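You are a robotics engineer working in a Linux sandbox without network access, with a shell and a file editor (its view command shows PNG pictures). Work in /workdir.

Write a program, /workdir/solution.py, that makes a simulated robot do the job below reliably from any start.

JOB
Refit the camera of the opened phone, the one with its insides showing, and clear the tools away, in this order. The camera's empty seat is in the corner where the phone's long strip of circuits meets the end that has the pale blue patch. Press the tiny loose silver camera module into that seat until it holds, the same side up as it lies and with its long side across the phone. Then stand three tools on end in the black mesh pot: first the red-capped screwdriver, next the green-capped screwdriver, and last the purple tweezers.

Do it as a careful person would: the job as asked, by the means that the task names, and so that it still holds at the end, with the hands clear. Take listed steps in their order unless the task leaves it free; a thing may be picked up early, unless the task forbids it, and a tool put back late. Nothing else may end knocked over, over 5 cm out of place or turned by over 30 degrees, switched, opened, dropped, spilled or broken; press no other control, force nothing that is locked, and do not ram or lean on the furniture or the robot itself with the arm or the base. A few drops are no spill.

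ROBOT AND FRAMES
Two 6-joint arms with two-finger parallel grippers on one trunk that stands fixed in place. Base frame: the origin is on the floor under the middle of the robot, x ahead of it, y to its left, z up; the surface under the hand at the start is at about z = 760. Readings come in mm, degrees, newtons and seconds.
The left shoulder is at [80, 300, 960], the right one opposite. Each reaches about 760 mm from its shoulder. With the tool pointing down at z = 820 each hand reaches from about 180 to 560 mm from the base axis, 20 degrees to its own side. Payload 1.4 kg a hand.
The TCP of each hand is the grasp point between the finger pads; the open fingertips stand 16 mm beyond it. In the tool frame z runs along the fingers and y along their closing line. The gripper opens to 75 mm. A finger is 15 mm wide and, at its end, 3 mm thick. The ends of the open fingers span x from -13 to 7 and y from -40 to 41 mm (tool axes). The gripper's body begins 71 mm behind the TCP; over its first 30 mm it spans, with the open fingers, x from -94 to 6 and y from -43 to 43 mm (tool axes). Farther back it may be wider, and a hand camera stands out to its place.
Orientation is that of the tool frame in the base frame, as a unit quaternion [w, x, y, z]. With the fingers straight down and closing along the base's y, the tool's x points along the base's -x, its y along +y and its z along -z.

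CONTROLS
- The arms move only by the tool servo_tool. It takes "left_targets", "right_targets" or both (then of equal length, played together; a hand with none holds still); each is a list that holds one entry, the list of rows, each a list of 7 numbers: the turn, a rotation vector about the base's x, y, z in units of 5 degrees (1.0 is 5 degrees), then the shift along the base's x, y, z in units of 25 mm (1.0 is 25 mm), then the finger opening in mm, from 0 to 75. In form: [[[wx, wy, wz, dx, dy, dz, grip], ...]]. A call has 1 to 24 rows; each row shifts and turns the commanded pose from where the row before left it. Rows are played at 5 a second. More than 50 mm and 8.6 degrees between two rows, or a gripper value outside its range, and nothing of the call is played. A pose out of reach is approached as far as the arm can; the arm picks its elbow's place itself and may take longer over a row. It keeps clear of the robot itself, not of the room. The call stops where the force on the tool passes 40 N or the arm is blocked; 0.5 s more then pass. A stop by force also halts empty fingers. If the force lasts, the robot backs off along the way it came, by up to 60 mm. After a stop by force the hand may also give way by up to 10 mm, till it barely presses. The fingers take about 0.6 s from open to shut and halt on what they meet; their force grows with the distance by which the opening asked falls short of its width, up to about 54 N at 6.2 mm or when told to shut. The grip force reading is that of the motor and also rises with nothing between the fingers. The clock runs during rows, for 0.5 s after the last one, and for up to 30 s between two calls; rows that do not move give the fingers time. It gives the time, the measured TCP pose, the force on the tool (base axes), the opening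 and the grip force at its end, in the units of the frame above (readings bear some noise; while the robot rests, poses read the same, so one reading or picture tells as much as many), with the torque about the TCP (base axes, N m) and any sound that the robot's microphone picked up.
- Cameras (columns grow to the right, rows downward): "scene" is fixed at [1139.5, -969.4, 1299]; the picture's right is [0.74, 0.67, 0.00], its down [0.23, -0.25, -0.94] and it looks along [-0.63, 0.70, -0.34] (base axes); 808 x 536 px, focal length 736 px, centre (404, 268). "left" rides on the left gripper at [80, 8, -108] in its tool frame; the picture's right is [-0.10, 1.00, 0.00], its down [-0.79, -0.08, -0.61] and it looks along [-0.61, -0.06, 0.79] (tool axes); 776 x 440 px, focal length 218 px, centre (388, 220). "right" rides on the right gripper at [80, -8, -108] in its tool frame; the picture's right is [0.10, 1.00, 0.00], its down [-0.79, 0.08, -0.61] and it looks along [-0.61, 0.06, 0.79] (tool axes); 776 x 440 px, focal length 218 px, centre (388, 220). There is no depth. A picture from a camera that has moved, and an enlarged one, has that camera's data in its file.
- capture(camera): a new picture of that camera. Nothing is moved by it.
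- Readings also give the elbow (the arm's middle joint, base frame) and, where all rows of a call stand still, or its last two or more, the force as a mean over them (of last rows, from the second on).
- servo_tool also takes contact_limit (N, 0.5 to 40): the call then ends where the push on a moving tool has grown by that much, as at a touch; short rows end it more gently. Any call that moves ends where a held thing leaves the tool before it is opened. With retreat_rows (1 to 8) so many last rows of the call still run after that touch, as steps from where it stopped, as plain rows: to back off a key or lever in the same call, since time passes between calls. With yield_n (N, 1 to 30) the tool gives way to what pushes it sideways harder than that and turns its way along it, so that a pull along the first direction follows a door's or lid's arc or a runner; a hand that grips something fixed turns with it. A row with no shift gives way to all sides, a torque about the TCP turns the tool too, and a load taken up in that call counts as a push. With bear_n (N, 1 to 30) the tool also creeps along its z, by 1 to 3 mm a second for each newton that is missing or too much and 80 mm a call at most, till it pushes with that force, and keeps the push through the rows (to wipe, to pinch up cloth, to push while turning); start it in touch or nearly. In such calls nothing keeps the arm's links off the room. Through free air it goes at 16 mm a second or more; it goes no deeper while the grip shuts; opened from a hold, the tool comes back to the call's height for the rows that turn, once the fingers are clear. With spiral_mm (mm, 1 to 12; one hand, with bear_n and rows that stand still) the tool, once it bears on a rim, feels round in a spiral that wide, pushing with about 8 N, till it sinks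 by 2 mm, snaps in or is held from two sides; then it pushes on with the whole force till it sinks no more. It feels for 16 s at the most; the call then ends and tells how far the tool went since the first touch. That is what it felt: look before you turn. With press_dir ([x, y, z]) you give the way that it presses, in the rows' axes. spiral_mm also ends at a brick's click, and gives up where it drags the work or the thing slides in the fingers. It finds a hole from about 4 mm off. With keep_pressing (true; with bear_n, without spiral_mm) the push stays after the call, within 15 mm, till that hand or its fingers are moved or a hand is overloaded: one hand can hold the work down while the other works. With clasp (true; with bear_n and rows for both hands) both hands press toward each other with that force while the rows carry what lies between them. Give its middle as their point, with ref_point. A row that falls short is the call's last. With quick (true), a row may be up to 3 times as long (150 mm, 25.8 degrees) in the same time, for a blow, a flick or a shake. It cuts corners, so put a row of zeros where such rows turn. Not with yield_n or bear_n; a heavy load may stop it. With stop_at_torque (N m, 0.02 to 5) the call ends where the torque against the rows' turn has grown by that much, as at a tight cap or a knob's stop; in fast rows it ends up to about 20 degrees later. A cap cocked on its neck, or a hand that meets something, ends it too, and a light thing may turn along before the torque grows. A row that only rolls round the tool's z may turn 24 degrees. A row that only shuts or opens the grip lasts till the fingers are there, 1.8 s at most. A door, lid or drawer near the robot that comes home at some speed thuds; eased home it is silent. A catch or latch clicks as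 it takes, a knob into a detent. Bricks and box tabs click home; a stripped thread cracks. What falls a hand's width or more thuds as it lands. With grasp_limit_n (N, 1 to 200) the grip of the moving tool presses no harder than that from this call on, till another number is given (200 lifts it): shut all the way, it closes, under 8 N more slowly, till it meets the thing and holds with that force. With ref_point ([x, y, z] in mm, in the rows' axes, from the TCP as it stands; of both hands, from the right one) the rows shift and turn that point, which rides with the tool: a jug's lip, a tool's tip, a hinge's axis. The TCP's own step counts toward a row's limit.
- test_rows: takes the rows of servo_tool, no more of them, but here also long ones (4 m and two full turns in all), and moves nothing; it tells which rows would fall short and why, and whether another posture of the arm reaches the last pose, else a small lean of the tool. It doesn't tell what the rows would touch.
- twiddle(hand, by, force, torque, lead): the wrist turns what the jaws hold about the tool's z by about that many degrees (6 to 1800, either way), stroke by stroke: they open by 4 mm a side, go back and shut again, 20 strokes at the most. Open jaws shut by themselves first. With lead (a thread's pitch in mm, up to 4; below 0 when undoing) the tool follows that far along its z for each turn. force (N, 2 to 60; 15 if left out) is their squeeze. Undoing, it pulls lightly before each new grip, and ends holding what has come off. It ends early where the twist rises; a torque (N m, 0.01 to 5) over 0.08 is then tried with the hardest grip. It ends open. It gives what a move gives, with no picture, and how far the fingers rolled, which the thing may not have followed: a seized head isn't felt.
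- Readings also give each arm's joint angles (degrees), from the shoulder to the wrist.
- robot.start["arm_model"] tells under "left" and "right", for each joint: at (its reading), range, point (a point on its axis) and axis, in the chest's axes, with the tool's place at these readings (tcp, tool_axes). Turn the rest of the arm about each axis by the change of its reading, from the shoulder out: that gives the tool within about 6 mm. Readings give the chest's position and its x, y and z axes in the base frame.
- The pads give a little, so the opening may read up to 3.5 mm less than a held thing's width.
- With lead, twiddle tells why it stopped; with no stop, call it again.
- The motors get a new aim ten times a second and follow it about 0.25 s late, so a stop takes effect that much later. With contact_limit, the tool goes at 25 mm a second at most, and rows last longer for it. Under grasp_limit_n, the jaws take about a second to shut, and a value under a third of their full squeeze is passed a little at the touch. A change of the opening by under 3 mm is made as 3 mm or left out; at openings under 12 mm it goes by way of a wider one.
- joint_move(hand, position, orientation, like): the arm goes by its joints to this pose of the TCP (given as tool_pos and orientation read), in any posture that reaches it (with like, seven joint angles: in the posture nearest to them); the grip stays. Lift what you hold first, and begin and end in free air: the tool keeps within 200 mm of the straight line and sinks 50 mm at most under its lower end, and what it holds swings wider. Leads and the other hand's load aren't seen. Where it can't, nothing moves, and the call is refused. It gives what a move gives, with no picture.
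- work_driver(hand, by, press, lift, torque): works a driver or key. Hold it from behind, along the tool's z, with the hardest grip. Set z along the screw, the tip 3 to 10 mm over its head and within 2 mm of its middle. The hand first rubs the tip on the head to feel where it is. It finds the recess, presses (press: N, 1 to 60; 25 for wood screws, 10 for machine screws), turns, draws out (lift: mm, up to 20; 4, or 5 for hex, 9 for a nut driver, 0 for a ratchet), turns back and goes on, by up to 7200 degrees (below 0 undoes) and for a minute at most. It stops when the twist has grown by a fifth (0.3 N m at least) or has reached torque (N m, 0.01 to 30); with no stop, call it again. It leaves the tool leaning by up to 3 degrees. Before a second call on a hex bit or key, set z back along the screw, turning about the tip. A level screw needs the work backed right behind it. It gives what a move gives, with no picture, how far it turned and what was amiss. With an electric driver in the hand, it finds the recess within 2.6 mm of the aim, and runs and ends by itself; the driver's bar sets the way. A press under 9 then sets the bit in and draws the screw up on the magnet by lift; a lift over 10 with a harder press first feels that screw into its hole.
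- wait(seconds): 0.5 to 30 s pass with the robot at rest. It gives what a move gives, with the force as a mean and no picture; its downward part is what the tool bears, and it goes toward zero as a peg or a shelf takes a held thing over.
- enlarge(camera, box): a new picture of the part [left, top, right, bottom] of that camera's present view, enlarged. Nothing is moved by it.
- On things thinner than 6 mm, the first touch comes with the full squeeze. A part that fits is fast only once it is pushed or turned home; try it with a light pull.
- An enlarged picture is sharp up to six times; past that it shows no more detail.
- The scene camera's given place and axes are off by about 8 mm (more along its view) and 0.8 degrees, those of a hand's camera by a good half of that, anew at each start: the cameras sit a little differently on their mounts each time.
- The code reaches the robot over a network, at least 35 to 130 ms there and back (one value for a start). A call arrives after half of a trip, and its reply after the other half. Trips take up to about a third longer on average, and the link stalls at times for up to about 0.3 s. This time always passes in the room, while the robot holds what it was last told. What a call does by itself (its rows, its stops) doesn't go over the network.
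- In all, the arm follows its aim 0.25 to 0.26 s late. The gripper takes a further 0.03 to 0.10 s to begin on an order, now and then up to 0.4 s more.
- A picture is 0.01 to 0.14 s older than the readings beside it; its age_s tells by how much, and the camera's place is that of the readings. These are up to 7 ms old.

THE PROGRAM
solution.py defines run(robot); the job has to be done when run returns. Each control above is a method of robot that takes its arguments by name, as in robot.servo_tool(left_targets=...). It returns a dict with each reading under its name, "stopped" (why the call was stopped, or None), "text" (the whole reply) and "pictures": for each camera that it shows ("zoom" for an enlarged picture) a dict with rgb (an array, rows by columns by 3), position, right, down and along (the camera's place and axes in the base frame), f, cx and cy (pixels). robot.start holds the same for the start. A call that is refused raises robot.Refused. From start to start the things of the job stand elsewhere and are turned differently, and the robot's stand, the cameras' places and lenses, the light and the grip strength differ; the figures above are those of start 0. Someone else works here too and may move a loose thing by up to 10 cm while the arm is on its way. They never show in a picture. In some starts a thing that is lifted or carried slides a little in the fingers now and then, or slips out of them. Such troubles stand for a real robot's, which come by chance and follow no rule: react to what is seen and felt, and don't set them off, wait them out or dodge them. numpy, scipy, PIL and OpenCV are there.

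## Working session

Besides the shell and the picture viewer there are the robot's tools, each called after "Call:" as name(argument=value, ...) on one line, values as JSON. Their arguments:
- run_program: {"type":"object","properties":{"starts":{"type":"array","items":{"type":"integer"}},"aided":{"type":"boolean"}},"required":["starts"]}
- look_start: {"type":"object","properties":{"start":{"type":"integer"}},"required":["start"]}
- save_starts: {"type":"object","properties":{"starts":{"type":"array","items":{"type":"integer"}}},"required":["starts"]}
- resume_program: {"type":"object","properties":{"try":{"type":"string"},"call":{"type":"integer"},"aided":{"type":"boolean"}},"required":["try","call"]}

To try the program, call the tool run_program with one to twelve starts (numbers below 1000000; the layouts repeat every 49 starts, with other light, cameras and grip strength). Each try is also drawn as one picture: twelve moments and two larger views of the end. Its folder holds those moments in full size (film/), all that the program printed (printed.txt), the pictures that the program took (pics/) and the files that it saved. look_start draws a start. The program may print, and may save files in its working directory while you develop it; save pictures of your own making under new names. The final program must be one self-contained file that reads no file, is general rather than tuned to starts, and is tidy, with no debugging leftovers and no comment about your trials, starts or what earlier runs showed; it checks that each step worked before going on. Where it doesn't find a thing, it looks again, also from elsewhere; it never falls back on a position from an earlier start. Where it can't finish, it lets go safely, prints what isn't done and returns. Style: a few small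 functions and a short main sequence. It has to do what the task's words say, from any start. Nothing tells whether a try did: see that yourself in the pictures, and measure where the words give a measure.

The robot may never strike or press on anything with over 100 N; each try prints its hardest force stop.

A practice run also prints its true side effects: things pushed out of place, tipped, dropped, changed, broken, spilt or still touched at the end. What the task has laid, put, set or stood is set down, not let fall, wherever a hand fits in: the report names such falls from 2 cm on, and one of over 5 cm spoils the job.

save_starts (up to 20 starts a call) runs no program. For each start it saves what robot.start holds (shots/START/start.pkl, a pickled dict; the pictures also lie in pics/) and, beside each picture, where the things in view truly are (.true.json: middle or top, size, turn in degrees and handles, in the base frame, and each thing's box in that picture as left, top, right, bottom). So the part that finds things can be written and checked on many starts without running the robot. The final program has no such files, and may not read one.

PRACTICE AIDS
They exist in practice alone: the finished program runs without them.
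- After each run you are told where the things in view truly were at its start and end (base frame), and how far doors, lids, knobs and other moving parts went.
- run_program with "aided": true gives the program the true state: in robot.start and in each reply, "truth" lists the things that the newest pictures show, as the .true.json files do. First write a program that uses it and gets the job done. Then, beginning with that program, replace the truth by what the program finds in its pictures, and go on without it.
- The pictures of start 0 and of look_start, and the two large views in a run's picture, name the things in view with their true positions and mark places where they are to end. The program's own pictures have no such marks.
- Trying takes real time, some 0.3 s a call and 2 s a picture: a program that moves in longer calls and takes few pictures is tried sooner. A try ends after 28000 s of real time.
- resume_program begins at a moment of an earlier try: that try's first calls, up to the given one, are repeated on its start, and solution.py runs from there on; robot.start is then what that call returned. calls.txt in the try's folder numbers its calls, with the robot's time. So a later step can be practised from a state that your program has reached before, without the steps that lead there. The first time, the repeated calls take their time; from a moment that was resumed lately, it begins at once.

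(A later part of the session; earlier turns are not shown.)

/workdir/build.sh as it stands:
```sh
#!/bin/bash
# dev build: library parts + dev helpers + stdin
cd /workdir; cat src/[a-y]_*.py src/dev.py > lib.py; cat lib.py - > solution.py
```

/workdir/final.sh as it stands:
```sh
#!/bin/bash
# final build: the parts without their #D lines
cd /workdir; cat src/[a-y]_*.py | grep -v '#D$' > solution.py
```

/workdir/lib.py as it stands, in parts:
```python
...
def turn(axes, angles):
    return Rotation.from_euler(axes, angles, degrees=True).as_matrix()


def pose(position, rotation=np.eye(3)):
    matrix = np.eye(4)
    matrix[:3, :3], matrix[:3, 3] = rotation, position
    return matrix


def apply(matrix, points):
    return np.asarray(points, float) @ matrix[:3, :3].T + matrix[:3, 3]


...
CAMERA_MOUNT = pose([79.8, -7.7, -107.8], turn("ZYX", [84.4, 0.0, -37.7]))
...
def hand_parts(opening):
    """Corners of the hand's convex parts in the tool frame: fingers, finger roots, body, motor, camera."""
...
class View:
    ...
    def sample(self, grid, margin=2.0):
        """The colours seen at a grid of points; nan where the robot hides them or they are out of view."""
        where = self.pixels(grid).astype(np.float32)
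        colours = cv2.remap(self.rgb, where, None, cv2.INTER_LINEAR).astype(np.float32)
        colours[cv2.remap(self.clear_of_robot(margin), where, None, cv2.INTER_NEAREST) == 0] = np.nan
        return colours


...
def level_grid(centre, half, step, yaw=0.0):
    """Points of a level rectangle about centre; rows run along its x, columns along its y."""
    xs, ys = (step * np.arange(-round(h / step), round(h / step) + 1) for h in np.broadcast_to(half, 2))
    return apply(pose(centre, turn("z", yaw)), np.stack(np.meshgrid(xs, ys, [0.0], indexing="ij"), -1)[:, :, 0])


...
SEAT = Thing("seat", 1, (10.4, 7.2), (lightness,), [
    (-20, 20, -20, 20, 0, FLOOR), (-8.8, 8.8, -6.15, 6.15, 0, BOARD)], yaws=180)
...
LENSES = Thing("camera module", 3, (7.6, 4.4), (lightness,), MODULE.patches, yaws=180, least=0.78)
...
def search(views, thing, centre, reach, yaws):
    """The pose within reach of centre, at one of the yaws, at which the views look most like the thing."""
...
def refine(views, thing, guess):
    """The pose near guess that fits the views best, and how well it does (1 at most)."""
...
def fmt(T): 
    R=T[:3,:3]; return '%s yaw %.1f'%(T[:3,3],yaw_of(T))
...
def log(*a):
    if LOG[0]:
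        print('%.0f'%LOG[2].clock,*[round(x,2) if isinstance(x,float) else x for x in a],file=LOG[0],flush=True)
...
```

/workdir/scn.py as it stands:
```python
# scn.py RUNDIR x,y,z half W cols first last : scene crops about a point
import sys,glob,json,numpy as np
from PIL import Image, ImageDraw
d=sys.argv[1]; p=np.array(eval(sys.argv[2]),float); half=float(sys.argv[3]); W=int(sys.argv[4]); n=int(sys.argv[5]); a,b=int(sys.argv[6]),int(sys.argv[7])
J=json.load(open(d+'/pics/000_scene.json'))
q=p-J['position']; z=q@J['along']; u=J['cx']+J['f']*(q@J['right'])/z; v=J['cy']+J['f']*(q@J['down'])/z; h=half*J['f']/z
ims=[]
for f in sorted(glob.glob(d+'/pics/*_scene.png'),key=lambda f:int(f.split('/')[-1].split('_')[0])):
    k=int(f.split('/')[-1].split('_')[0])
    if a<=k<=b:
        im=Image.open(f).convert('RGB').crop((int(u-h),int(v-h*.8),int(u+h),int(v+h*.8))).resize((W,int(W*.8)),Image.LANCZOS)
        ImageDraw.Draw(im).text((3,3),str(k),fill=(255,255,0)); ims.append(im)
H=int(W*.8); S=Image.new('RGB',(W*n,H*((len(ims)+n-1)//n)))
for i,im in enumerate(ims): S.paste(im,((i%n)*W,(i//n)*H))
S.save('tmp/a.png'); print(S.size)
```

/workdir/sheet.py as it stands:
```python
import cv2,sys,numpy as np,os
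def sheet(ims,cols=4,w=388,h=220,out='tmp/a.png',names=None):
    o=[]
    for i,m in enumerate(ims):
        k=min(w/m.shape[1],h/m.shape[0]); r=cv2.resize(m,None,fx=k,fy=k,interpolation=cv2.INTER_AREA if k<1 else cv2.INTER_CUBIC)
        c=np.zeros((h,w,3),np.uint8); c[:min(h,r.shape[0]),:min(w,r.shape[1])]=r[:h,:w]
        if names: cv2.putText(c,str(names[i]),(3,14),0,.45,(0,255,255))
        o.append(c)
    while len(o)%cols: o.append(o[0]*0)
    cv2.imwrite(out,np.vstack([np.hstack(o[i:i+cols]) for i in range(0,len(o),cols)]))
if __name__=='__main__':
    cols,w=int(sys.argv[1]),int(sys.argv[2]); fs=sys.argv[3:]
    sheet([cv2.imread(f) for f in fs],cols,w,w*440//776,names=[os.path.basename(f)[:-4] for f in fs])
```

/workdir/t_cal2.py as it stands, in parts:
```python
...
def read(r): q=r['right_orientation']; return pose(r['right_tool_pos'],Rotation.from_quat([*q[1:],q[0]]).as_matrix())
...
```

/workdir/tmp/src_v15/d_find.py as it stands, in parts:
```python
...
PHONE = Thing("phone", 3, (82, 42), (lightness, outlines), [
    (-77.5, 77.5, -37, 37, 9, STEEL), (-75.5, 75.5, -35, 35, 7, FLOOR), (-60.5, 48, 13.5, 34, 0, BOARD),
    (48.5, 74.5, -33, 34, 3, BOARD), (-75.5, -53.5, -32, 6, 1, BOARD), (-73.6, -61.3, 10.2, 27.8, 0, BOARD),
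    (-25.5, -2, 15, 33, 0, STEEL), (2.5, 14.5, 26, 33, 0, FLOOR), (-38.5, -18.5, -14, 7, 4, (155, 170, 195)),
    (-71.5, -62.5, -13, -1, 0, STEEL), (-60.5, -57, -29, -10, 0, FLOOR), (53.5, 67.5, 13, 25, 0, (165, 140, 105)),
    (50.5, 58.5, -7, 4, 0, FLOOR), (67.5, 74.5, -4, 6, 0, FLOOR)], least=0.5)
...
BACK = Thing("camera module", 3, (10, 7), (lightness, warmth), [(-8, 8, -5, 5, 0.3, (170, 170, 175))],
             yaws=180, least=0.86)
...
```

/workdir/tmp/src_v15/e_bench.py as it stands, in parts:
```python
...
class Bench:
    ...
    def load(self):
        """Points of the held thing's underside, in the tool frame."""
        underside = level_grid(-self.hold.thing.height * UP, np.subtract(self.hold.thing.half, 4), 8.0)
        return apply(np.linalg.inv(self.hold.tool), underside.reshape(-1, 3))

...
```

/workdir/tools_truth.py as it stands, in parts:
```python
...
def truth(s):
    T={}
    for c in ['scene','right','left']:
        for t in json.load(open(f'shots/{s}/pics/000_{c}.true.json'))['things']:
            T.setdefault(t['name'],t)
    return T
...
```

```bash
cd /workdir && P=runs/067_start; python sheet.py 4 380 ${P}388/pics/137_zoom.png ${P}388/pics/166_zoom.png ${P}394/pics/209_zoom.png ${P}394/pics/234_zoom.png ${P}389/pics/084_zoom.png ${P}389/pics/104_zoom.png ${P}389/pics/120_zoom.png ${P}389/pics/128_zoom.png ${P}389/pics/152_zoom.png ${P}389/pics/227_zoom.png ${P}389/pics/234_zoom.png ${P}389/pics/267_zoom.png ${P}389/pics/298_zoom.png ${P}389/pics/307_zoom.png ${P}389/pics/343_zoom.png ${P}389/pics/471_zoom.png; cp tmp/a.png tmp/b.png; python scn.py ${P}389 340,-150,763 170 250 6 0 360; cp tmp/a.png tmp/c.png
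```

```text
(1500, 600)
```

View /workdir/tmp/b.png

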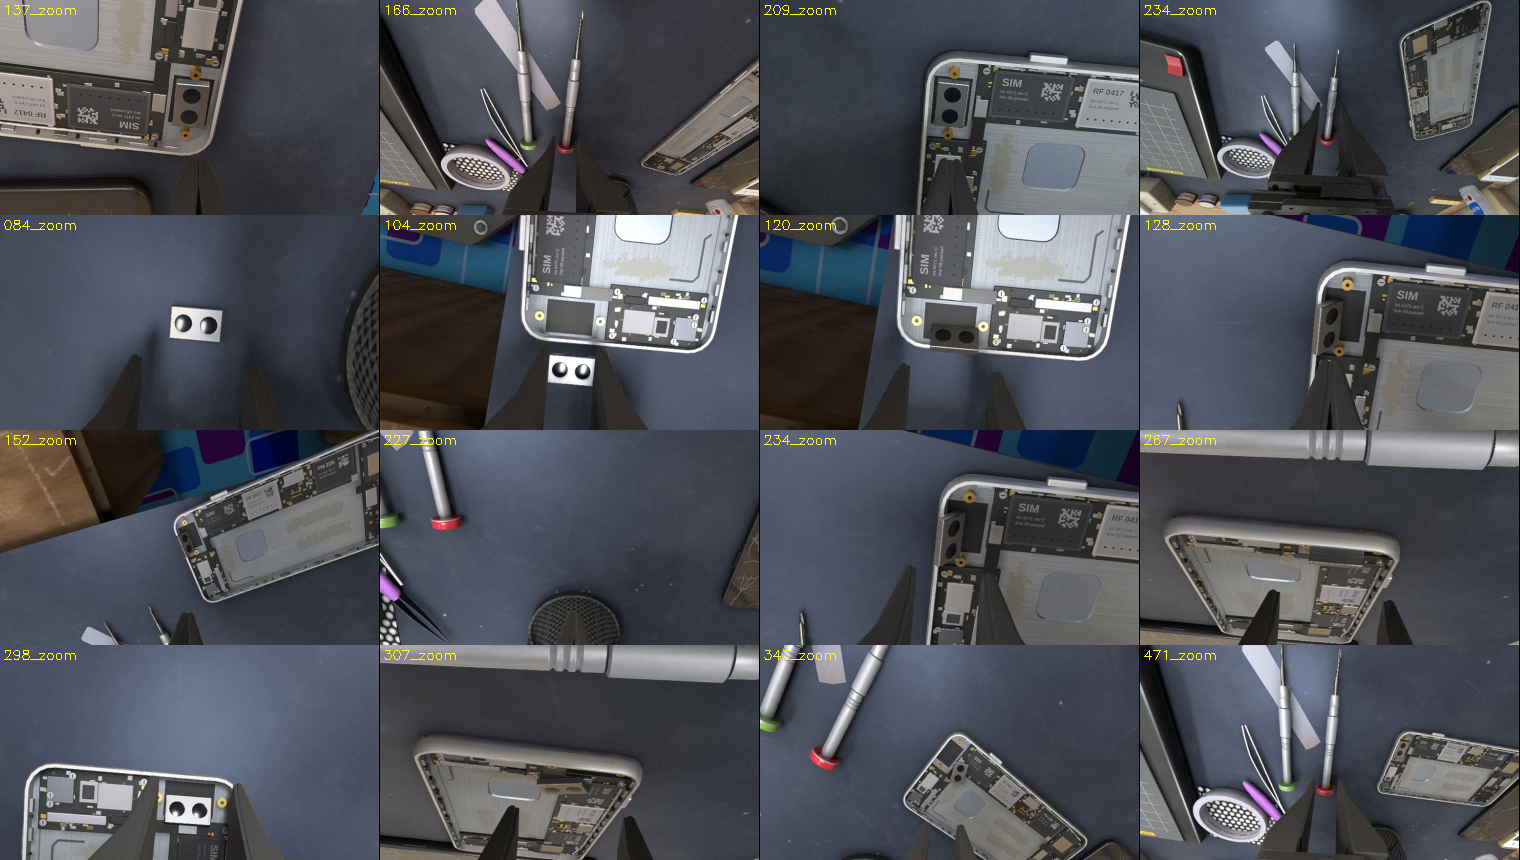

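View /workdir/tmp/c.png

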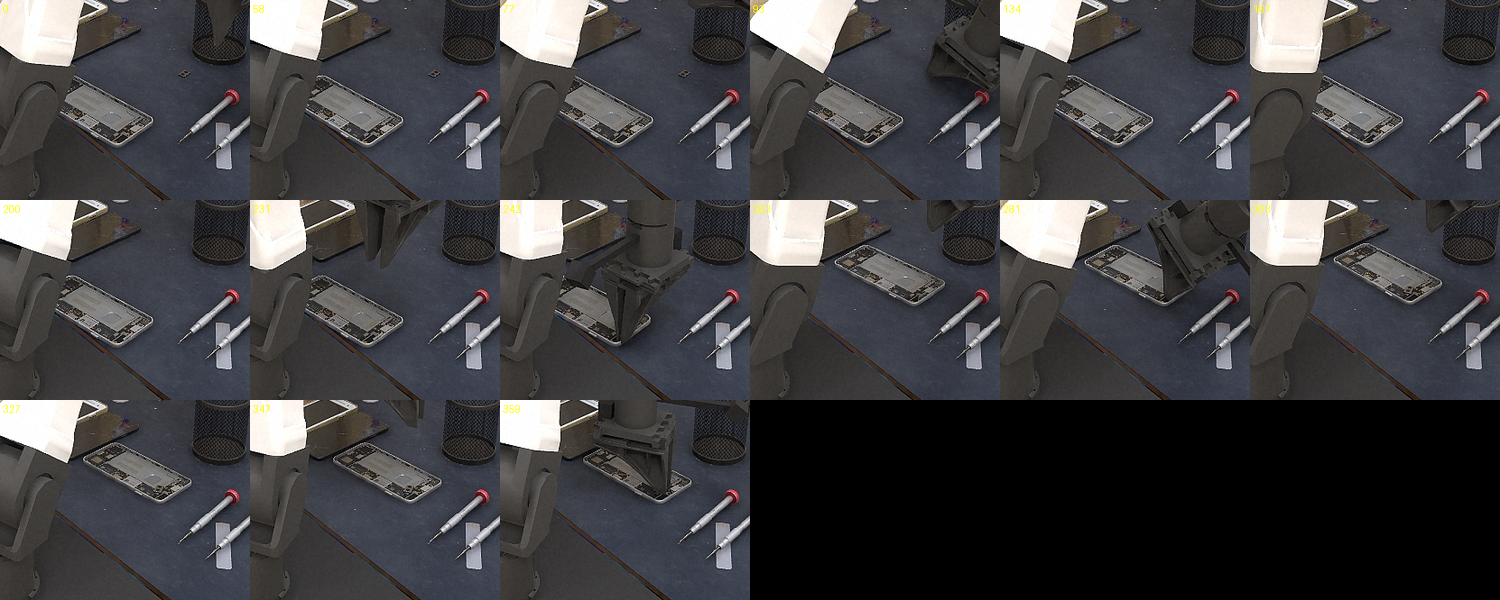

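```bash
cd /workdir
sed -n 100,122p runs/067_start389/calls.txt | tr '\n' ';'; cat > solution.py <<'E'
def run(robot):
    r=robot.wait(seconds=0.5); print(r['right_tool_pos'],r['right_orientation'],r['right_gripper_width'],r['right_wrist_force'])
    r=robot.enlarge(camera='right',box=[291,170,485,280])
    print([(t['name'],t['centre'],t.get('tilt'),t.get('foot_top_z')) for t in r['truth'] if t['name'] in ('camera module','opened phone')])
E
```

```text
100 142.7 s wait;101 142.7 s enlarge;102 145.1 s servo_tool;103 146.9 s servo_tool;104 151.4 s servo_tool;105 153.2 s servo_tool;106 154.0 s servo_tool;107 155.2 s wait;108 155.2 s enlarge;109 157.2 s servo_tool;110 161.9 s servo_tool;111 162.9 s wait;112 163.0 s capture;113 163.2 s capture;114 166.4 s servo_tool;115 167.5 s wait;116 167.7 s capture;117 170.5 s servo_tool;118 171.6 s wait;119 171.9 s capture;120 173.7 s servo_tool;121 174.8 s wait;122 175.9 s wait;
```

```bash
cd /workdir && sed -n 78,101p runs/067_start389/calls.txt | tr '\n' ';'; echo; python - <<'E'
import json
for n in ('104','120','128'):
    J=json.load(open('/workdir/runs/067_start389/pics/%s_zoom.json'%n)); print(n,{k:J[k] for k in ('position','along','right')})
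E
```

```text
78 118.7 s servo_tool;79 119.7 s servo_tool;80 121.1 s servo_tool;81 123.1 s servo_tool;82 125.5 s servo_tool;83 126.3 s servo_tool;84 127.7 s servo_tool;85 128.5 s servo_tool;86 129.7 s wait;87 129.8 s enlarge;88 131.2 s servo_tool;89 132.0 s servo_tool;90 132.8 s servo_tool;91 133.7 s servo_tool;92 134.5 s servo_tool;93 135.3 s servo_tool;94 136.1 s servo_tool;95 136.9 s servo_tool;96 137.7 s servo_tool;97 138.7 s servo_tool;98 140.2 s servo_tool;99 141.6 s servo_tool;100 142.7 s wait;101 142.7 s enlarge;
104 {'position': [268.1, -205.7, 926.8], 'along': [0.064, -0.2835, -0.9568], 'right': [0.9834, 0.1809, 0.0121]}
120 {'position': [268.0, -208.6, 951.7], 'along': [0.0567, -0.2781, -0.9589], 'right': [0.9855, 0.1691, 0.0093]}
128 {'position': [200.8, -243.2, 919.3], 'along': [0.5691, 0.1182, -0.8136], 'right': [-0.1907, 0.9816, 0.0092]}
```

Call:
resume_program(try="067_start389", call=97, aided=true)

```text
start 389: the program ran to its end; ended at 140 s after 2 calls; force stops 0; side effects: rear camera is still touched; picture: runs/068_start389/film.png
truly, at the start (base frame, mm): opened phone middle [283.0, -155.0, 763.0], turned 97.0 degrees; red-capped screwdriver middle [378.0, -267.0, 766.0], turned 87.0 degrees; pen pot middle [527.0, -158.0, 809.0], turned -126.0 degrees; green-capped screwdriver middle [382.0, -310.0, 766.0], turned 87.0 degrees; purple tweezers middle [503.0, -313.0, 766.0], turned 39.0 degrees; green swivel cap middle [443.0, -302.0, 770.0], turned to -2.9 degrees (shut 0.0, open 360.0); steel pry card middle [363.0, -310.0, 760.0], turned -138.0 degrees; red swivel cap middle [439.0, -259.0, 770.0], turned to -2.9 degrees (shut 0.0, open 360.0); steel tweezers leg middle [448.0, -329.0, 763.0], turned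 to -0.0 degrees (shut 0.0, open 1.0); steel tweezers middle [443.0, -325.0, 763.0], turned -154.0 degrees; purple tweezers leg middle [499.0, -313.0, 766.0], turned to -0.0 degrees (shut 0.0, open 1.0); heating plate switch middle [363.0, -418.0, 780.0], turned to -11.0 degrees (shut -11.0, open 11.0); tape roll middle [516.0, -370.0, 770.0], turned -160.0 degrees; camera module middle [440.0, -170.0, 761.0], turned -82.0 degrees; bubble wrap middle [532.0, -366.0, 761.0], its own corners [[483.0, -314.0, 761.0], [477.0, -410.0, 761.0], [581.0, -418.0, 761.0], [587.0, -322.0, 761.0]], 100% lying open; screen heating plate middle [461.0, -494.0, 771.0], turned -93.0 degrees
truly, at the end (base frame, mm): opened phone middle [283.0, -155.0, 763.0], turned 97.0 degrees; red-capped screwdriver middle [378.0, -267.0, 766.0], turned 87.0 degrees; pen pot middle [527.0, -158.0, 809.0], turned -126.0 degrees; green-capped screwdriver middle [382.0, -310.0, 766.0], turned 87.0 degrees; purple tweezers middle [503.0, -313.0, 766.0], turned 39.0 degrees; camera module middle [276.0, -232.0, 772.0], turned -84.0 degrees; opened phone side key middle [250.0, -199.0, 764.0], slid to -0.0 (shut 0.0, open 1.0); steel pry card middle [363.0, -310.0, 760.0], turned -138.0 degrees; red swivel cap middle [439.0, -259.0, 770.0], turned to -2.9 degrees (shut 0.0, open 360.0); green swivel cap middle [443.0, -302.0, 770.0], turned to -2.9 degrees (shut 0.0, open 360.0); steel tweezers leg middle [448.0, -329.0, 763.0], turned to -0.0 degrees (shut 0.0, open 1.0); steel tweezers middle [443.0, -325.0, 763.0], turned -154.0 degrees; heating plate switch middle [363.0, -418.0, 780.0], turned to -11.0 degrees (shut -11.0, open 11.0); purple tweezers leg middle [499.0, -313.0, 766.0], turned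 to -0.0 degrees (shut 0.0, open 1.0); white phone middle [406.0, 79.0, 765.0], turned -85.0 degrees; yellowed phone case middle [406.0, 79.0, 765.0], turned -85.0 degrees
truly, parts that move: green swivel cap turns from 0 (shut) to 360 (open) degrees: -2.9 at the start, -2.9 to -2.9 on the way, -2.9 at the end; red swivel cap turns from 0 (shut) to 360 (open) degrees: -2.9 at the start, -2.9 to -2.9 on the way, -2.9 at the end; steel tweezers leg turns from 0 (shut) to 1 (open) degrees: -0 at the start, -0 to -0 on the way, -0 at the end; purple tweezers leg turns from 0 (shut) to 1 (open) degrees: -0 at the start, -0 to -0 on the way, -0 at the end; heating plate switch turns from -11 (shut) to 11 (open) degrees: -11 at the start, -11 to -11 on the way, -11 at the end; heating plate dial turns from 0 (shut) to 240 (open) degrees: 0 at the start, 0 to 0 on the way, 0 at the end; white phone side key slides from 0 (shut) to 1 (open) mm: -0 at the start, -0 to -0 on the way, -0 at the end; opened phone side key slides from 0 (shut) to 1 (open) mm: -0 at the start, -0 to -0 on the way, -0 at the end
[276.7, -232.8, 788.8] [-0.138, 0.668, 0.722, 0.118] 15.8 [1.1, -1.1, -1.6]
[('opened phone', [283.0, -155.0, 763.0], 0, [760.0, 767.0]), ('camera module', [276.0, -232.0, 772.0], 2, [770.0, 773.0])]
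```

```bash
cd /workdir && ./final.sh; ls runs/068_start389/pics; python sheet.py 2 776 runs/067_start389/pics/104_zoom.png runs/068_start389/pics/*_zoom.png; python - <<'E'
import json,glob
for f in ['/workdir/runs/067_start389/pics/104_zoom.json']+glob.glob('/workdir/runs/068_start389/pics/*_zoom.json'): print(json.load(open(f)))
E
```

```text
120_zoom.json
120_zoom.png
{'position': [268.1, -205.7, 926.8], 'right': [0.9834, 0.1809, 0.0121], 'down': [0.1697, -0.9418, 0.2903], 'along': [0.064, -0.2835, -0.9568], 'f': 872.9, 'cx': 410.8, 'cy': 369.2, 'age_s': 0.034}
{'position': [266.9, -197.3, 918.1], 'right': [0.9849, 0.1724, 0.019], 'down': [0.1595, -0.9433, 0.2912], 'along': [0.0682, -0.2838, -0.9565], 'f': 872.9, 'cx': 388.0, 'cy': 200.0, 'age_s': 0.045}
```

View /workdir/tmp/a.png

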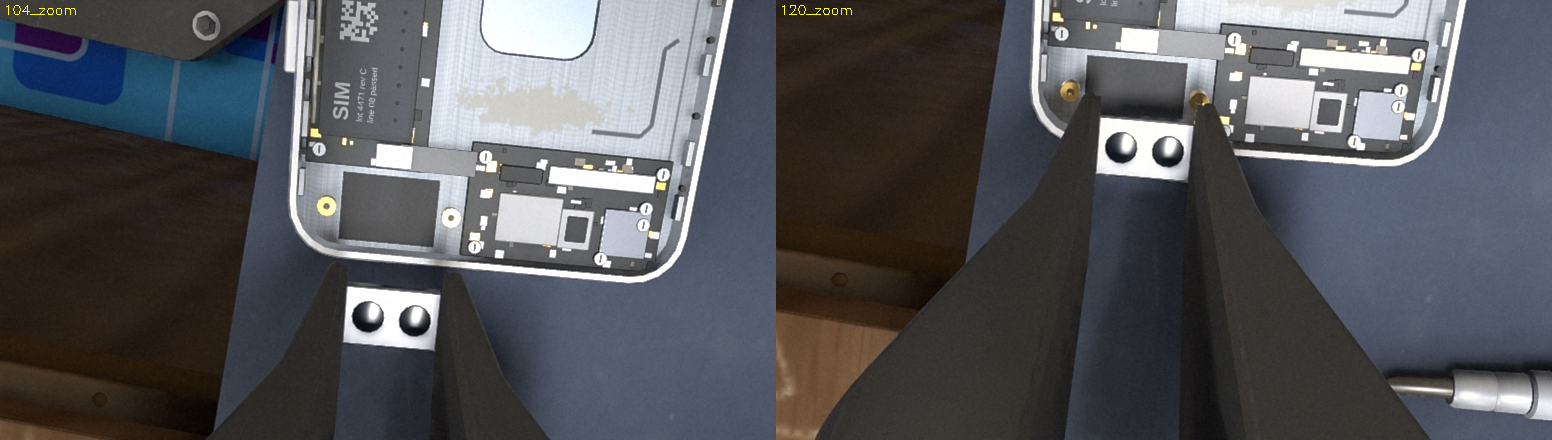

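```bash
cd /workdir && ./build.sh </dev/null && ./final.sh && cat > t_389.py <<'E'
from lib import *
import json
from PIL import Image
class V(View):
    def __init__(s,f):
        J=json.load(open(f+'.json')); s.rgb=np.array(Image.open(f+'.png').convert('RGB'))
        s.lens=np.array([[J['f'],0,J['cx']-.5],[0,J['f'],J['cy']-.5],[0,0,1]]); s.C=pose(J['position'],np.transpose([J[a] for a in ('right','down','along')])); s.opening=16
    def camera(s): return s.C
    def parts_in_view(s): return [apply(s.C@np.linalg.inv(CAMERA_MOUNT),np.maximum(p,-140)) for p in hand_parts(16)[:-1]]
    def at(s,u,v,z):
        r=s.C[:3,:3]@np.linalg.inv(s.lens)@[u,v,1]; return s.C[:3,3]+r*(z-s.C[2,3])/r[2]
if __name__=='__main__':
    v=V('runs/067_start389/pics/104_zoom')
    seat=pose(v.at(389,210,761),turn('z',7)); mod=pose(v.at(391,318,782),turn('z',7)); print(fmt(seat),fmt(mod))
    for th,e in ((SEAT,seat),(LENSES,mod)):
        print(th.name,'at truth',refine([v],th,e)[1])
        for d in (-6,-3,0,3,6):
            p,s=refine([v],th,search([v],th,e[:3,3]+[0,d,0],6 if th is SEAT else 9,[7])); print('  ',d,fmt(np.linalg.inv(e)@p),round(s,2))
    ims=[np.uint8(np.nan_to_num(v.sample(apply(e,level_grid([0,0,0],(18,18),0.1))),nan=255)) for e in (seat,mod)]
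    cv2.imwrite('tmp/a.png',np.hstack(ims)[...,::-1])
E
python t_389.py
```

```text
[ 269.6  -224.86  761.  ] yaw 7.0 [ 272.92 -240.31  782.  ] yaw 7.0
seat at truth 0.8789526417320694
   -6 [-0.15  0.05  0.  ] yaw -1.9 0.88
   -3 [-0.14  0.05  0.  ] yaw -1.8 0.88
   0 [-0.14  0.05  0.  ] yaw -1.8 0.88
   3 [-0.15  0.05  0.  ] yaw -1.8 0.88
   6 [-0.15  0.05  0.  ] yaw -1.8 0.88
camera module at truth 0.7472031107912487
   -6 [ 0.02 -0.19  0.  ] yaw -2.0 0.75
   -3 [2.36 7.22 0.  ] yaw -0.9 0.65
   0 [2.47 7.21 0.  ] yaw -0.7 0.65
   3 [2.37 7.21 0.  ] yaw -1.0 0.65
   6 [2.46 7.22 0.  ] yaw -0.9 0.65
```

```bash
cd /workdir; python - <<'E'
import glob,re,numpy as np
o=[]
for lg in sorted(glob.glob('/workdir/runs/*/log.txt')):
    if int(lg.split('/')[-2][:3])<25: continue
    L=open(lg).read().split('\n')
    for i,l in enumerate(L):
        if 'confirm seat' in l:
            m=next((re.search(r'confirm camera module \[(.*)\] yaw (\S+) (\S+)',x) for x in L[i+1:i+5] if 'confirm camera' in x),None)
            if m: o.append([*map(float,m[1].split()[:2]),float(m[2]),float(m[3])])
o=np.array(o); np.set_printoptions(precision=2,suppress=True,linewidth=200)
print(len(o)); print(np.sort(np.abs(o[:,0]))[-12:]); print(np.sort(np.abs(o[:,1]))[-12:]); print(np.median(np.abs(o),0)); print(np.sort(o[:,3])[:12]); print(o[np.argsort(-np.hypot(o[:,0],o[:,1]))[:6]])
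E
```

```text
74
[0.61 0.62 0.62 0.63 0.71 0.85 1.   1.05 1.09 1.59 1.73 2.52]
[1.28 1.32 1.4  1.4  1.55 1.61 1.69 1.71 1.75 2.02 2.05 2.12]
[0.28 0.59 0.4  0.96]
[0.61 0.76 0.77 0.81 0.84 0.86 0.88 0.88 0.89 0.89 0.89 0.9 ]
[[-2.52  0.36 -1.6   0.77]
 [-1.05  2.05  0.6   0.99]
 [-0.63  2.12 -0.6   0.99]
 [-0.27 -2.02  1.2   0.98]
 [ 1.73  0.54 -0.1   0.86]
 [ 0.14  1.75  0.5   0.99]]
```

```bash
cd /workdir && ls && wc -l src/*.py solution.py && diff solution.py tmp/final_v15.py && echo same
```

```text
__pycache__
ba.py
build.sh
cam.txt
crop.py
devlib.py
ed.py
final.sh
fit.py
kin.py
lg.sh
lib.py
mk.sh
mos.py
pics
runs
sab.txt
scn.py
sheet.py
shots
show.py
slips.py
solution.py
src
start0
stats.py
t_389.py
t_back.py
t_cal.py
t_cal2.py
t_cal3.py
t_carry.py
t_chg.py
t_chg2.py
t_chg3.py
t_chg4.py
t_clut.py
t_clut2.py
t_corner.py
t_crop.py
t_cross.py
t_crowd.py
t_crowd2.py
t_depth.py
t_edge.py
t_false.py
t_find.py
t_find2.py
t_gate.py
t_inpot.py
t_left.py
t_lev.py
t_lev2.py
t_mask.py
t_mod.py
t_mos.py
t_near.py
t_ph.py
t_ph2.py
t_phone.py
t_plan.py
t_posts.py
t_pot.py
t_relief.py
t_roll.py
t_roll2.py
t_scene.py
t_scene2.py
t_seat2.py
t_seat3.py
t_seat4.py
t_seatlog.py
t_shape.py
t_sur.py
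t_tilt.py
t_tip.py
t_tip2.py
t_tipmap.py
t_tw.py
t_tw2.py
t_vox.py
t_vox2.py
t_vox3.py
tmp
tools_truth.py
   123 src/a_geometry.py
   219 src/b_arm.py
    88 src/c_calibrate.py
   141 src/d_find.py
    40 src/dev.py
   334 src/e_bench.py
   342 src/f_job.py
  1208 solution.py
  2495 total
same
```

```bash
cd /workdir && cat src/f_job.py
```

```text
# ---------------------------------------------------------------- taking and laying

def sight(arm, thing, place, hand):
    """The thing's exact pose, seen from just above `hand`, a pose in its frame."""
    arm.settle(place @ hand @ STAND_OFF, 3.0, 4)
    if thing.small:
        return confirm(arm.look(place[:3, 3], 5), LENSES if thing is MODULE else thing, place, 0.6)
    return confirm(arm.look(place[:3, 3], 1.4), thing, place, 0.45)


def pick(bench, place, grip):
    """Shut the fingers on the thing with their tips on the bench."""
    arm, thing = bench.arm, grip.thing
    arm.set_grip(grip.opening)
    bench.travel(bench.raised(place @ grip.tool @ STAND_OFF))
    bench.check_pot()
    with suppress(Unseen if thing.small else ()):
        place = sight(arm, thing, place, grip.tool)
    higher = arm.touch(place @ grip.tool)[2]
    if higher > 10:
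        raise Failed(f"a finger landed on something beside the {thing.name}")
    bench.hold, bench.taken_at = grip._replace(tool=shifted(grip.tool, max(higher, 0) * UP)), place
    t0 = arm.tool()  #D
    arm.nudge(5 * UP)
    arm.set_grip(0, grasp_limit_n=5 if thing.small else 40)
    log("shut", arm.tool()[:3, 3] - t0[:3, 3], arm.opening)  #D
    if not arm.holding() or arm.opening > grip.width + 1.2:
        let_go(arm, 12, 25)
        raise Failed(f"the fingers missed the {thing.name}")
    bench.check_pot()


def let_go(arm, by, back):
    """Open the fingers a little and draw them back along their length."""
    arm.set_grip(arm.opening + by)
    arm.settle(arm.tool() @ pose([0, 0, -back]), 4.0, 4)


def lay(bench, spot):
    """Set what the hand holds down on the bench."""
    tool = spot @ bench.hold.tool
    bench.carry(tool)
    bench.arm.touch(tool)
    let_go(bench.arm, 10, 25)


def put_down(bench):
    """Lay what the hand still holds on a bare spot near where it was taken, or else back in its place."""
    if bench.pot_moved():
        bench.look_over()
    thing, spot = bench.hold.thing, bench.taken_at
    onward = partial(regrip_cost, bench, [(grip, spot) for grip in grips_of(thing)])
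    with suppress(Failed):
        _, spot = plan_laying(bench, thing, spot, [(0, bench.hold)], onward)
    lay(bench, spot)


def take(bench, thing, place, goals, flat=True):
    """Take the thing for one of the goals and return that goal; None if it was only laid ready for a better grip."""
    bench.mark(thing, place)
    grip, goal, direct = plan(bench, thing, place, goals, flat and bench.misses < 2)
    log("grip", fmt(grip.tool), grip[2:-1], "goal", fmt(goal), direct)  #D
    bench.misses += 1
    pick(bench, place, grip)
    bench.misses = 0
    return goal if direct else lay(bench, goal)


# ---------------------------------------------------------------- the camera module

def seek(bench, view, face, centre):
    """The pose and score of what looks most like this face of the module, on whatever it may lie."""
    found, score = locate([view], face, centre, 70)
    ground = (bench.height_at(level_grid(found[:3, 3], (7, 4), 1.0, yaw_of(found))) % CLUTTER).mean()
    log("seek module", face is BACK, fmt(found), score, ground)  #D
    return locate([view], face, np.r_[found[:2, 3], TABLE + ground + face.height], 6)[0], score


def new_in_phone(bench, phone):
    """The pose of what lies in the phone and wasn't there at first; the shiny blue patch is left out."""
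    spots, change = level_grid([0, 0, 0], (74, 33), 1.0), 0.0
    pictures = [mosaic(views, apply(place, spots)) for views, place in (bench.bare_phone, (bench.views, phone))]
    for cue, weight in ((lightness, 2.5), (warmth, 14)):
        first, now = (cue(picture, 1) for picture in pictures)
        now -= np.nanmedian(now - first)
        change += weight * np.abs(now - now.clip(cv2.erode(first, None), cv2.dilate(first, None)))
    changed = (change > 1) & (np.abs(spots - [-28.5, -3.5, 0]).max(2) > 12)
    peak = spots.reshape(-1, 3)[cv2.GaussianBlur(np.float32(changed), None, 4).argmax()]
    patch = spots[changed & (np.linalg.norm(spots - peak, axis=2) < 13)]
    log("new in phone", len(patch), peak)  #D
    if len(patch) < 50:
        raise Failed("the camera module is not to be seen")
    dx, dy, x, y = cv2.fitLine(np.float32(patch[:, :2]), cv2.DIST_L2, 0, 0.01, 0.01).ravel()
    return phone @ pose([x, y, 2], turn("z", np.degrees(np.arctan2(dy, dx))))


def find_module(bench, phone):
    """The side of the module that is up (MODULE or BACK), its pose, and whether it lies flat on the bare mat."""
    module, score = locate(bench.views, MODULE)
    log("find module", fmt(module), score)  #D
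    if score > MODULE.least and not (bench.height_at(level_grid(module[:3, 3], 4, 2.0)) % CLUTTER).any():
        return MODULE, module, True
    spots, backs = (phone @ SEAT_IN_PHONE, bench.arm.stopped_at, module, phone, bench.taken_at), []
    for spot in (spot for spot in spots if spot is not None):
        centre = np.r_[spot[:2, 3], TABLE + 5]
        bench.travel(bench.raised(pose(centre, pointing(bearing_of(spot) + bench.chance.uniform(-60, 60)))))
        view = bench.arm.look(centre, 3)
        dump([view], "seek")  #D
        module, score = seek(bench, view, LENSES, centre)
        if score > LENSES.least:
            return MODULE, module, False
        backs.append(seek(bench, view, BACK, centre))
    module, score = max(backs, key=lambda back: back[1])
    if score < BACK.least or bench.height_at(module[:3, 3]) % CLUTTER > 1:
        module = new_in_phone(bench, phone)
    return BACK, module, False


def turn_over(bench, module):
    """Lay a module that has fallen on its face on a bare spot; tip it onto its edge there, and on till it lies flat."""
    bench.mark(BACK, module)
    arm, first = bench.arm, first_grips(bench, BACK, module, False)
    grip, spot = plan_laying(bench, BACK, module, first, partial(tipping_cost, bench))
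    log("turn over", fmt(grip.tool), grip[2:-1], "at", fmt(spot))  #D
    pick(bench, module, grip)
    lay(bench, spot)
    for _ in range(4):
        pick(bench, spot, TIPPING)
        spot = bench.taken_at
        for tool in (arm.tool(), spot @ TIPPED):
            arm.settle(shifted(tool, 18 * UP), 4.0, 3)
        arm.touch(spot @ TIPPED)
        let_go(arm, 10, 25)
        view = arm.look(spot[:3, 3], 4)
        dump([view], "tipped")  #D
        log("tipped", [locate([view], face, spot[:3, 3], 12)[1] for face in (LENSES, BACK)])  #D
        if any(locate([view], face, spot[:3, 3], 12)[1] > 0.66 for face in (LENSES, BACK)):
            return


def lies_in(module, seat):
    """Whether the module lies in the seat's narrow bay, where it can be slid home but not taken."""
    off = np.linalg.inv(seat) @ module
    log("module in seat", fmt(off))  #D
    return -5.5 < off[0, 3] < 7.5 and -4.5 < off[1, 3] < 3 and abs(off[1, 0]) < 0.3


def module_in(arm, seat):
    """Where the module lies; it has to be in the seat."""
    module = confirm(arm.look(seat[:3, 3], 5), LENSES, shifted(seat, MODULE.height * UP), 0.6)
    if not lies_in(module, seat):
        raise Failed("the camera module has missed its seat")
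    return module


def drop_in_seat(bench, goal):
    """Line the module up with the seat, both seen in one picture, let it go just over it and return the seat."""
    arm, over_seat = bench.arm, UP * (goal[2, 3] - TABLE - SEAT.height)
    beside = bench.raised(goal @ bench.hold.tool @ BESIDE, TABLE + 15)
    bench.carry(beside)
    arm.settle(beside, 2.5, 4)
    view = arm.look(goal[:3, 3], 4)
    seat = confirm(view, SEAT, shifted(goal, -over_seat), 0.6, 6.0)
    log("posts", [refine([view], POST, seat @ pose([along, 0, 1]))[1] for along in (-11.5, 11.5)])  #D
    if all(refine([view], POST, seat @ pose([along, 0, 1]))[1] < POST.least for along in (-11.5, 11.5)):
        raise Unseen("the seat's gold posts are not where they should be")
    module = confirm(view, LENSES, arm.tool() @ np.linalg.inv(bench.hold.tool), 0.6)
    tool = shifted(seat, over_seat) @ np.linalg.inv(module) @ arm.tool()
    arm.settle(shifted(tool, 6 * UP), 1.5, 4)
    arm.settle(tool, 0.5, 20)
    log("drop miss", (arm.tool() - tool)[:3, 3], "dir", tool[:2, 0])  #D
    let_go(arm, 6, 36)
    return seat


def hand_across(bench, place, opening):
    """The hand, in the frame of a place in the bay, with its tips on that place and closing along the phone."""
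    choice = cheapest(bench, [(hand_cost(bench, place, grip._replace(opening=opening)) + abs(grip.pitch), grip)
                              for grip in grips_of(MODULE) if grip.width == 10])
    if not choice:
        raise Failed("the hand has no room at the camera's seat")
    bench.arm.set_grip(opening)
    return shifted(choice[1].tool, MODULE.height * UP)


def push_off_ledge(bench, module, seat):
    """Push a module that may rest on the circuit board's edge into the bay, with one finger outside the end wall."""
    along, across, _ = apply(np.linalg.inv(seat), module[:3, 3])
    if across < -1:
        place = seat @ pose([along, 3, 1.5])
        tool = place @ hand_across(bench, place, 30)
        bench.travel(tool @ STAND_OFF)
        bench.arm.touch(tool)
        bench.arm.nudge(5 * UP)
        bench.arm.set_grip(15)
        log("nipped", bench.arm.opening, (bench.arm.tool() - tool)[:3, 3])  #D
        let_go(bench.arm, 10, 25)


def steer(arm, module, seat):
    """Drag and turn the module under the fingertips, in small steps, until it lies over the seat or snaps in."""
    seat = seat @ pose([0, 0, 0], turn("z", 0 if seat[:3, 0] @ module[:3, 0] > 0 else 180))
    goal = seat @ np.linalg.inv(module) @ arm.tool()
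    for _ in range(12):
        miss, spin = (goal - arm.tool())[:2, 3], yaw_of(goal @ np.linalg.inv(arm.tool()))
        log("   steer", miss, spin)  #D
        if "snap" in arm.heard or (np.linalg.norm(miss) < 1.5 and abs(spin) < 2):
            return
        arm.bear(1, 3, miss / max(4.0, 1.2 * np.linalg.norm(miss)), np.clip(spin / 3, -2, 2))


def press(bench, module, seat):
    """Press the module home with the shut fingertips."""
    arm, hand = bench.arm, hand_across(bench, module, 0)
    log("press", fmt(module @ hand))  #D
    bench.travel(module @ hand @ STAND_OFF)
    module = sight(arm, MODULE, module, hand)
    if np.linalg.norm(arm.touch(module @ hand)[:2]) > 3.5:
        raise Failed("the fingertips came down beside the camera module")
    for force in (10, 18, 30):
        arm.bear(force, 10)
        if arm.tool()[2, 3] < (module @ hand)[2, 3] - 15:
            raise Failed("the phone has given way under the fingertips")
        if "snap" in arm.heard and force > 10:
            break
    arm.bear(1, 12)
    snapped = "snap" in arm.heard
    steer(arm, module, seat)
    arm.settle(module @ hand @ STAND_OFF, 4.0, 5)
    if not snapped:
        raise Failed("the camera module has not snapped in")
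    confirm(arm.look(module[:3, 3], 5), LENSES, module, 0.6)


def refit_camera(bench):
    """True once the module has snapped into its seat; False if it was only turned over or laid ready."""
    bench.look_over()
    phone = bench.find(PHONE)
    bench.mark(PHONE, phone)
    bench.bare_phone = bench.bare_phone or (bench.views, phone)
    (side, module, flat), seat = find_module(bench, phone), phone @ SEAT_IN_PHONE
    if side is BACK:
        turn_over(bench, module)
        return False
    if not lies_in(module, seat):
        goal = take(bench, MODULE, module, [(0, seat @ pose(9 * UP, turn("z", spin))) for spin in (0, 180)], flat)
        if goal is None:
            return False
        seat = drop_in_seat(bench, goal)
        module = module_in(bench.arm, seat)
    elif "snap" not in bench.arm.heard:
        push_off_ledge(bench, module, seat)
    press(bench, module, seat)
    return True


# ---------------------------------------------------------------- the tools

def places_in_pot(bench, lean):
    """(cost, pose) of a tool just over the pot's floor, tip down, leaning away from the hand and best to that side.

    The tip is aimed at the near half, so that it still finds the mouth if the tool has swung down in the fingers.
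    """
    return [(abs(side - lean) / 5 + (height - inward) / 3,
             pose([*bench.pot[:2, 3], POT_FLOOR + height], turn("z", bearing_of(bench.pot) + side + 180))
             @ pose([inward, 0, 0], turn("y", 90 - tilt)) @ pose([-63, 0, 0]))
            for side, tilt, height, inward in product(range(-40, 41, 20), (16, 20, 26), (8, 14), (10, 20))]


def lower_into_pot(bench, goal):
    """Let the held tool down into the pot, a little to the side where it catches on something, and let go."""
    arm, tool, bench.potted = bench.arm, goal @ bench.hold.tool, bench.hold.thing
    bench.travel(bench.raised(tool))
    arm.settle(bench.raised(tool), 3.0, 3)
    bench.check_pot()
    bench.level = POT_FLOOR + 145
    # The limit grows from try to try, since in a stretched arm the joints' friction alone reads as a touch.
    for aside, limit in ((0, 10), (6, 20), (-6, 28)):
        with suppress(Stopped):
            for height in (25, 0):
                arm.settle(shifted(tool, height * UP + aside * tool[:3, 1]), 2.5, 2, contact_limit=limit)
                log("lowered", height, arm.tool()[:3, 3] - tool[:3, 3], arm.opening, odd(arm.reply))  #D
        log("inserted", aside, arm.tool()[:3, 3] - tool[:3, 3], arm.opening, odd(arm.reply))  #D
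        if not arm.holding():
            raise Failed("the tool has slipped from the fingers")
        bench.check_pot()
        if arm.tool()[2, 3] < tool[2, 3] + 8:
            return let_go(arm, 14, 35)
    raise Failed("the tool does not go into the pot")


def stand_in_pot(bench, thing, lean):
    """True once the tool was brought to the pot and is seen standing in it; until then, make one move toward that."""
    bench.look_over()
    if thing is bench.potted and thing in bench.standing:
        return True
    goal = take(bench, thing, bench.find(thing), places_in_pot(bench, lean))
    if goal is not None:
        lower_into_pot(bench, goal)
    return False


# ---------------------------------------------------------------- the job

def learn_arm(bench):
    views = survey(bench.arm)
    calibrate(bench.arm, views)
    dump(views, "survey")  #D
    return True


def withdraw(bench):
    bench.travel(bench.raised(pose([380, -300, 950], pointing())))
    return True


def keep_trying(bench, step, *details):
    """Repeat the step, each time with an empty hand, until it reports that it is done."""
    for _ in range(14):
        try:
            if bench.arm.holding():
                put_down(bench)
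            if step(bench, *details):
                return True
        except (Failed, bench.arm.robot.Refused) as trouble:
            print(f"Trying again: {trouble}")
            log("TROUBLE", trouble, odd(bench.arm.reply), fmt(bench.arm.tool()), bench.arm.opening)  #D
    return False


def run(robot):
    bench = Bench(Arm(robot))
    start_log(bench.arm)  #D
    todo = [("calibrate the arm", learn_arm),
            ("refit the camera", refit_camera),
            ("stand the red-capped screwdriver in the pot", stand_in_pot, RED, 40),
            ("stand the green-capped screwdriver in the pot", stand_in_pot, GREEN, -40),
            ("stand the purple tweezers in the pot", stand_in_pot, TWEEZERS, 0)]
    while todo and keep_trying(bench, *todo[0][1:]):
        todo.pop(0)
    keep_trying(bench, withdraw)
    print("Not done: " + "; ".join(step[0] for step in todo) if todo else "The job is done.")
```

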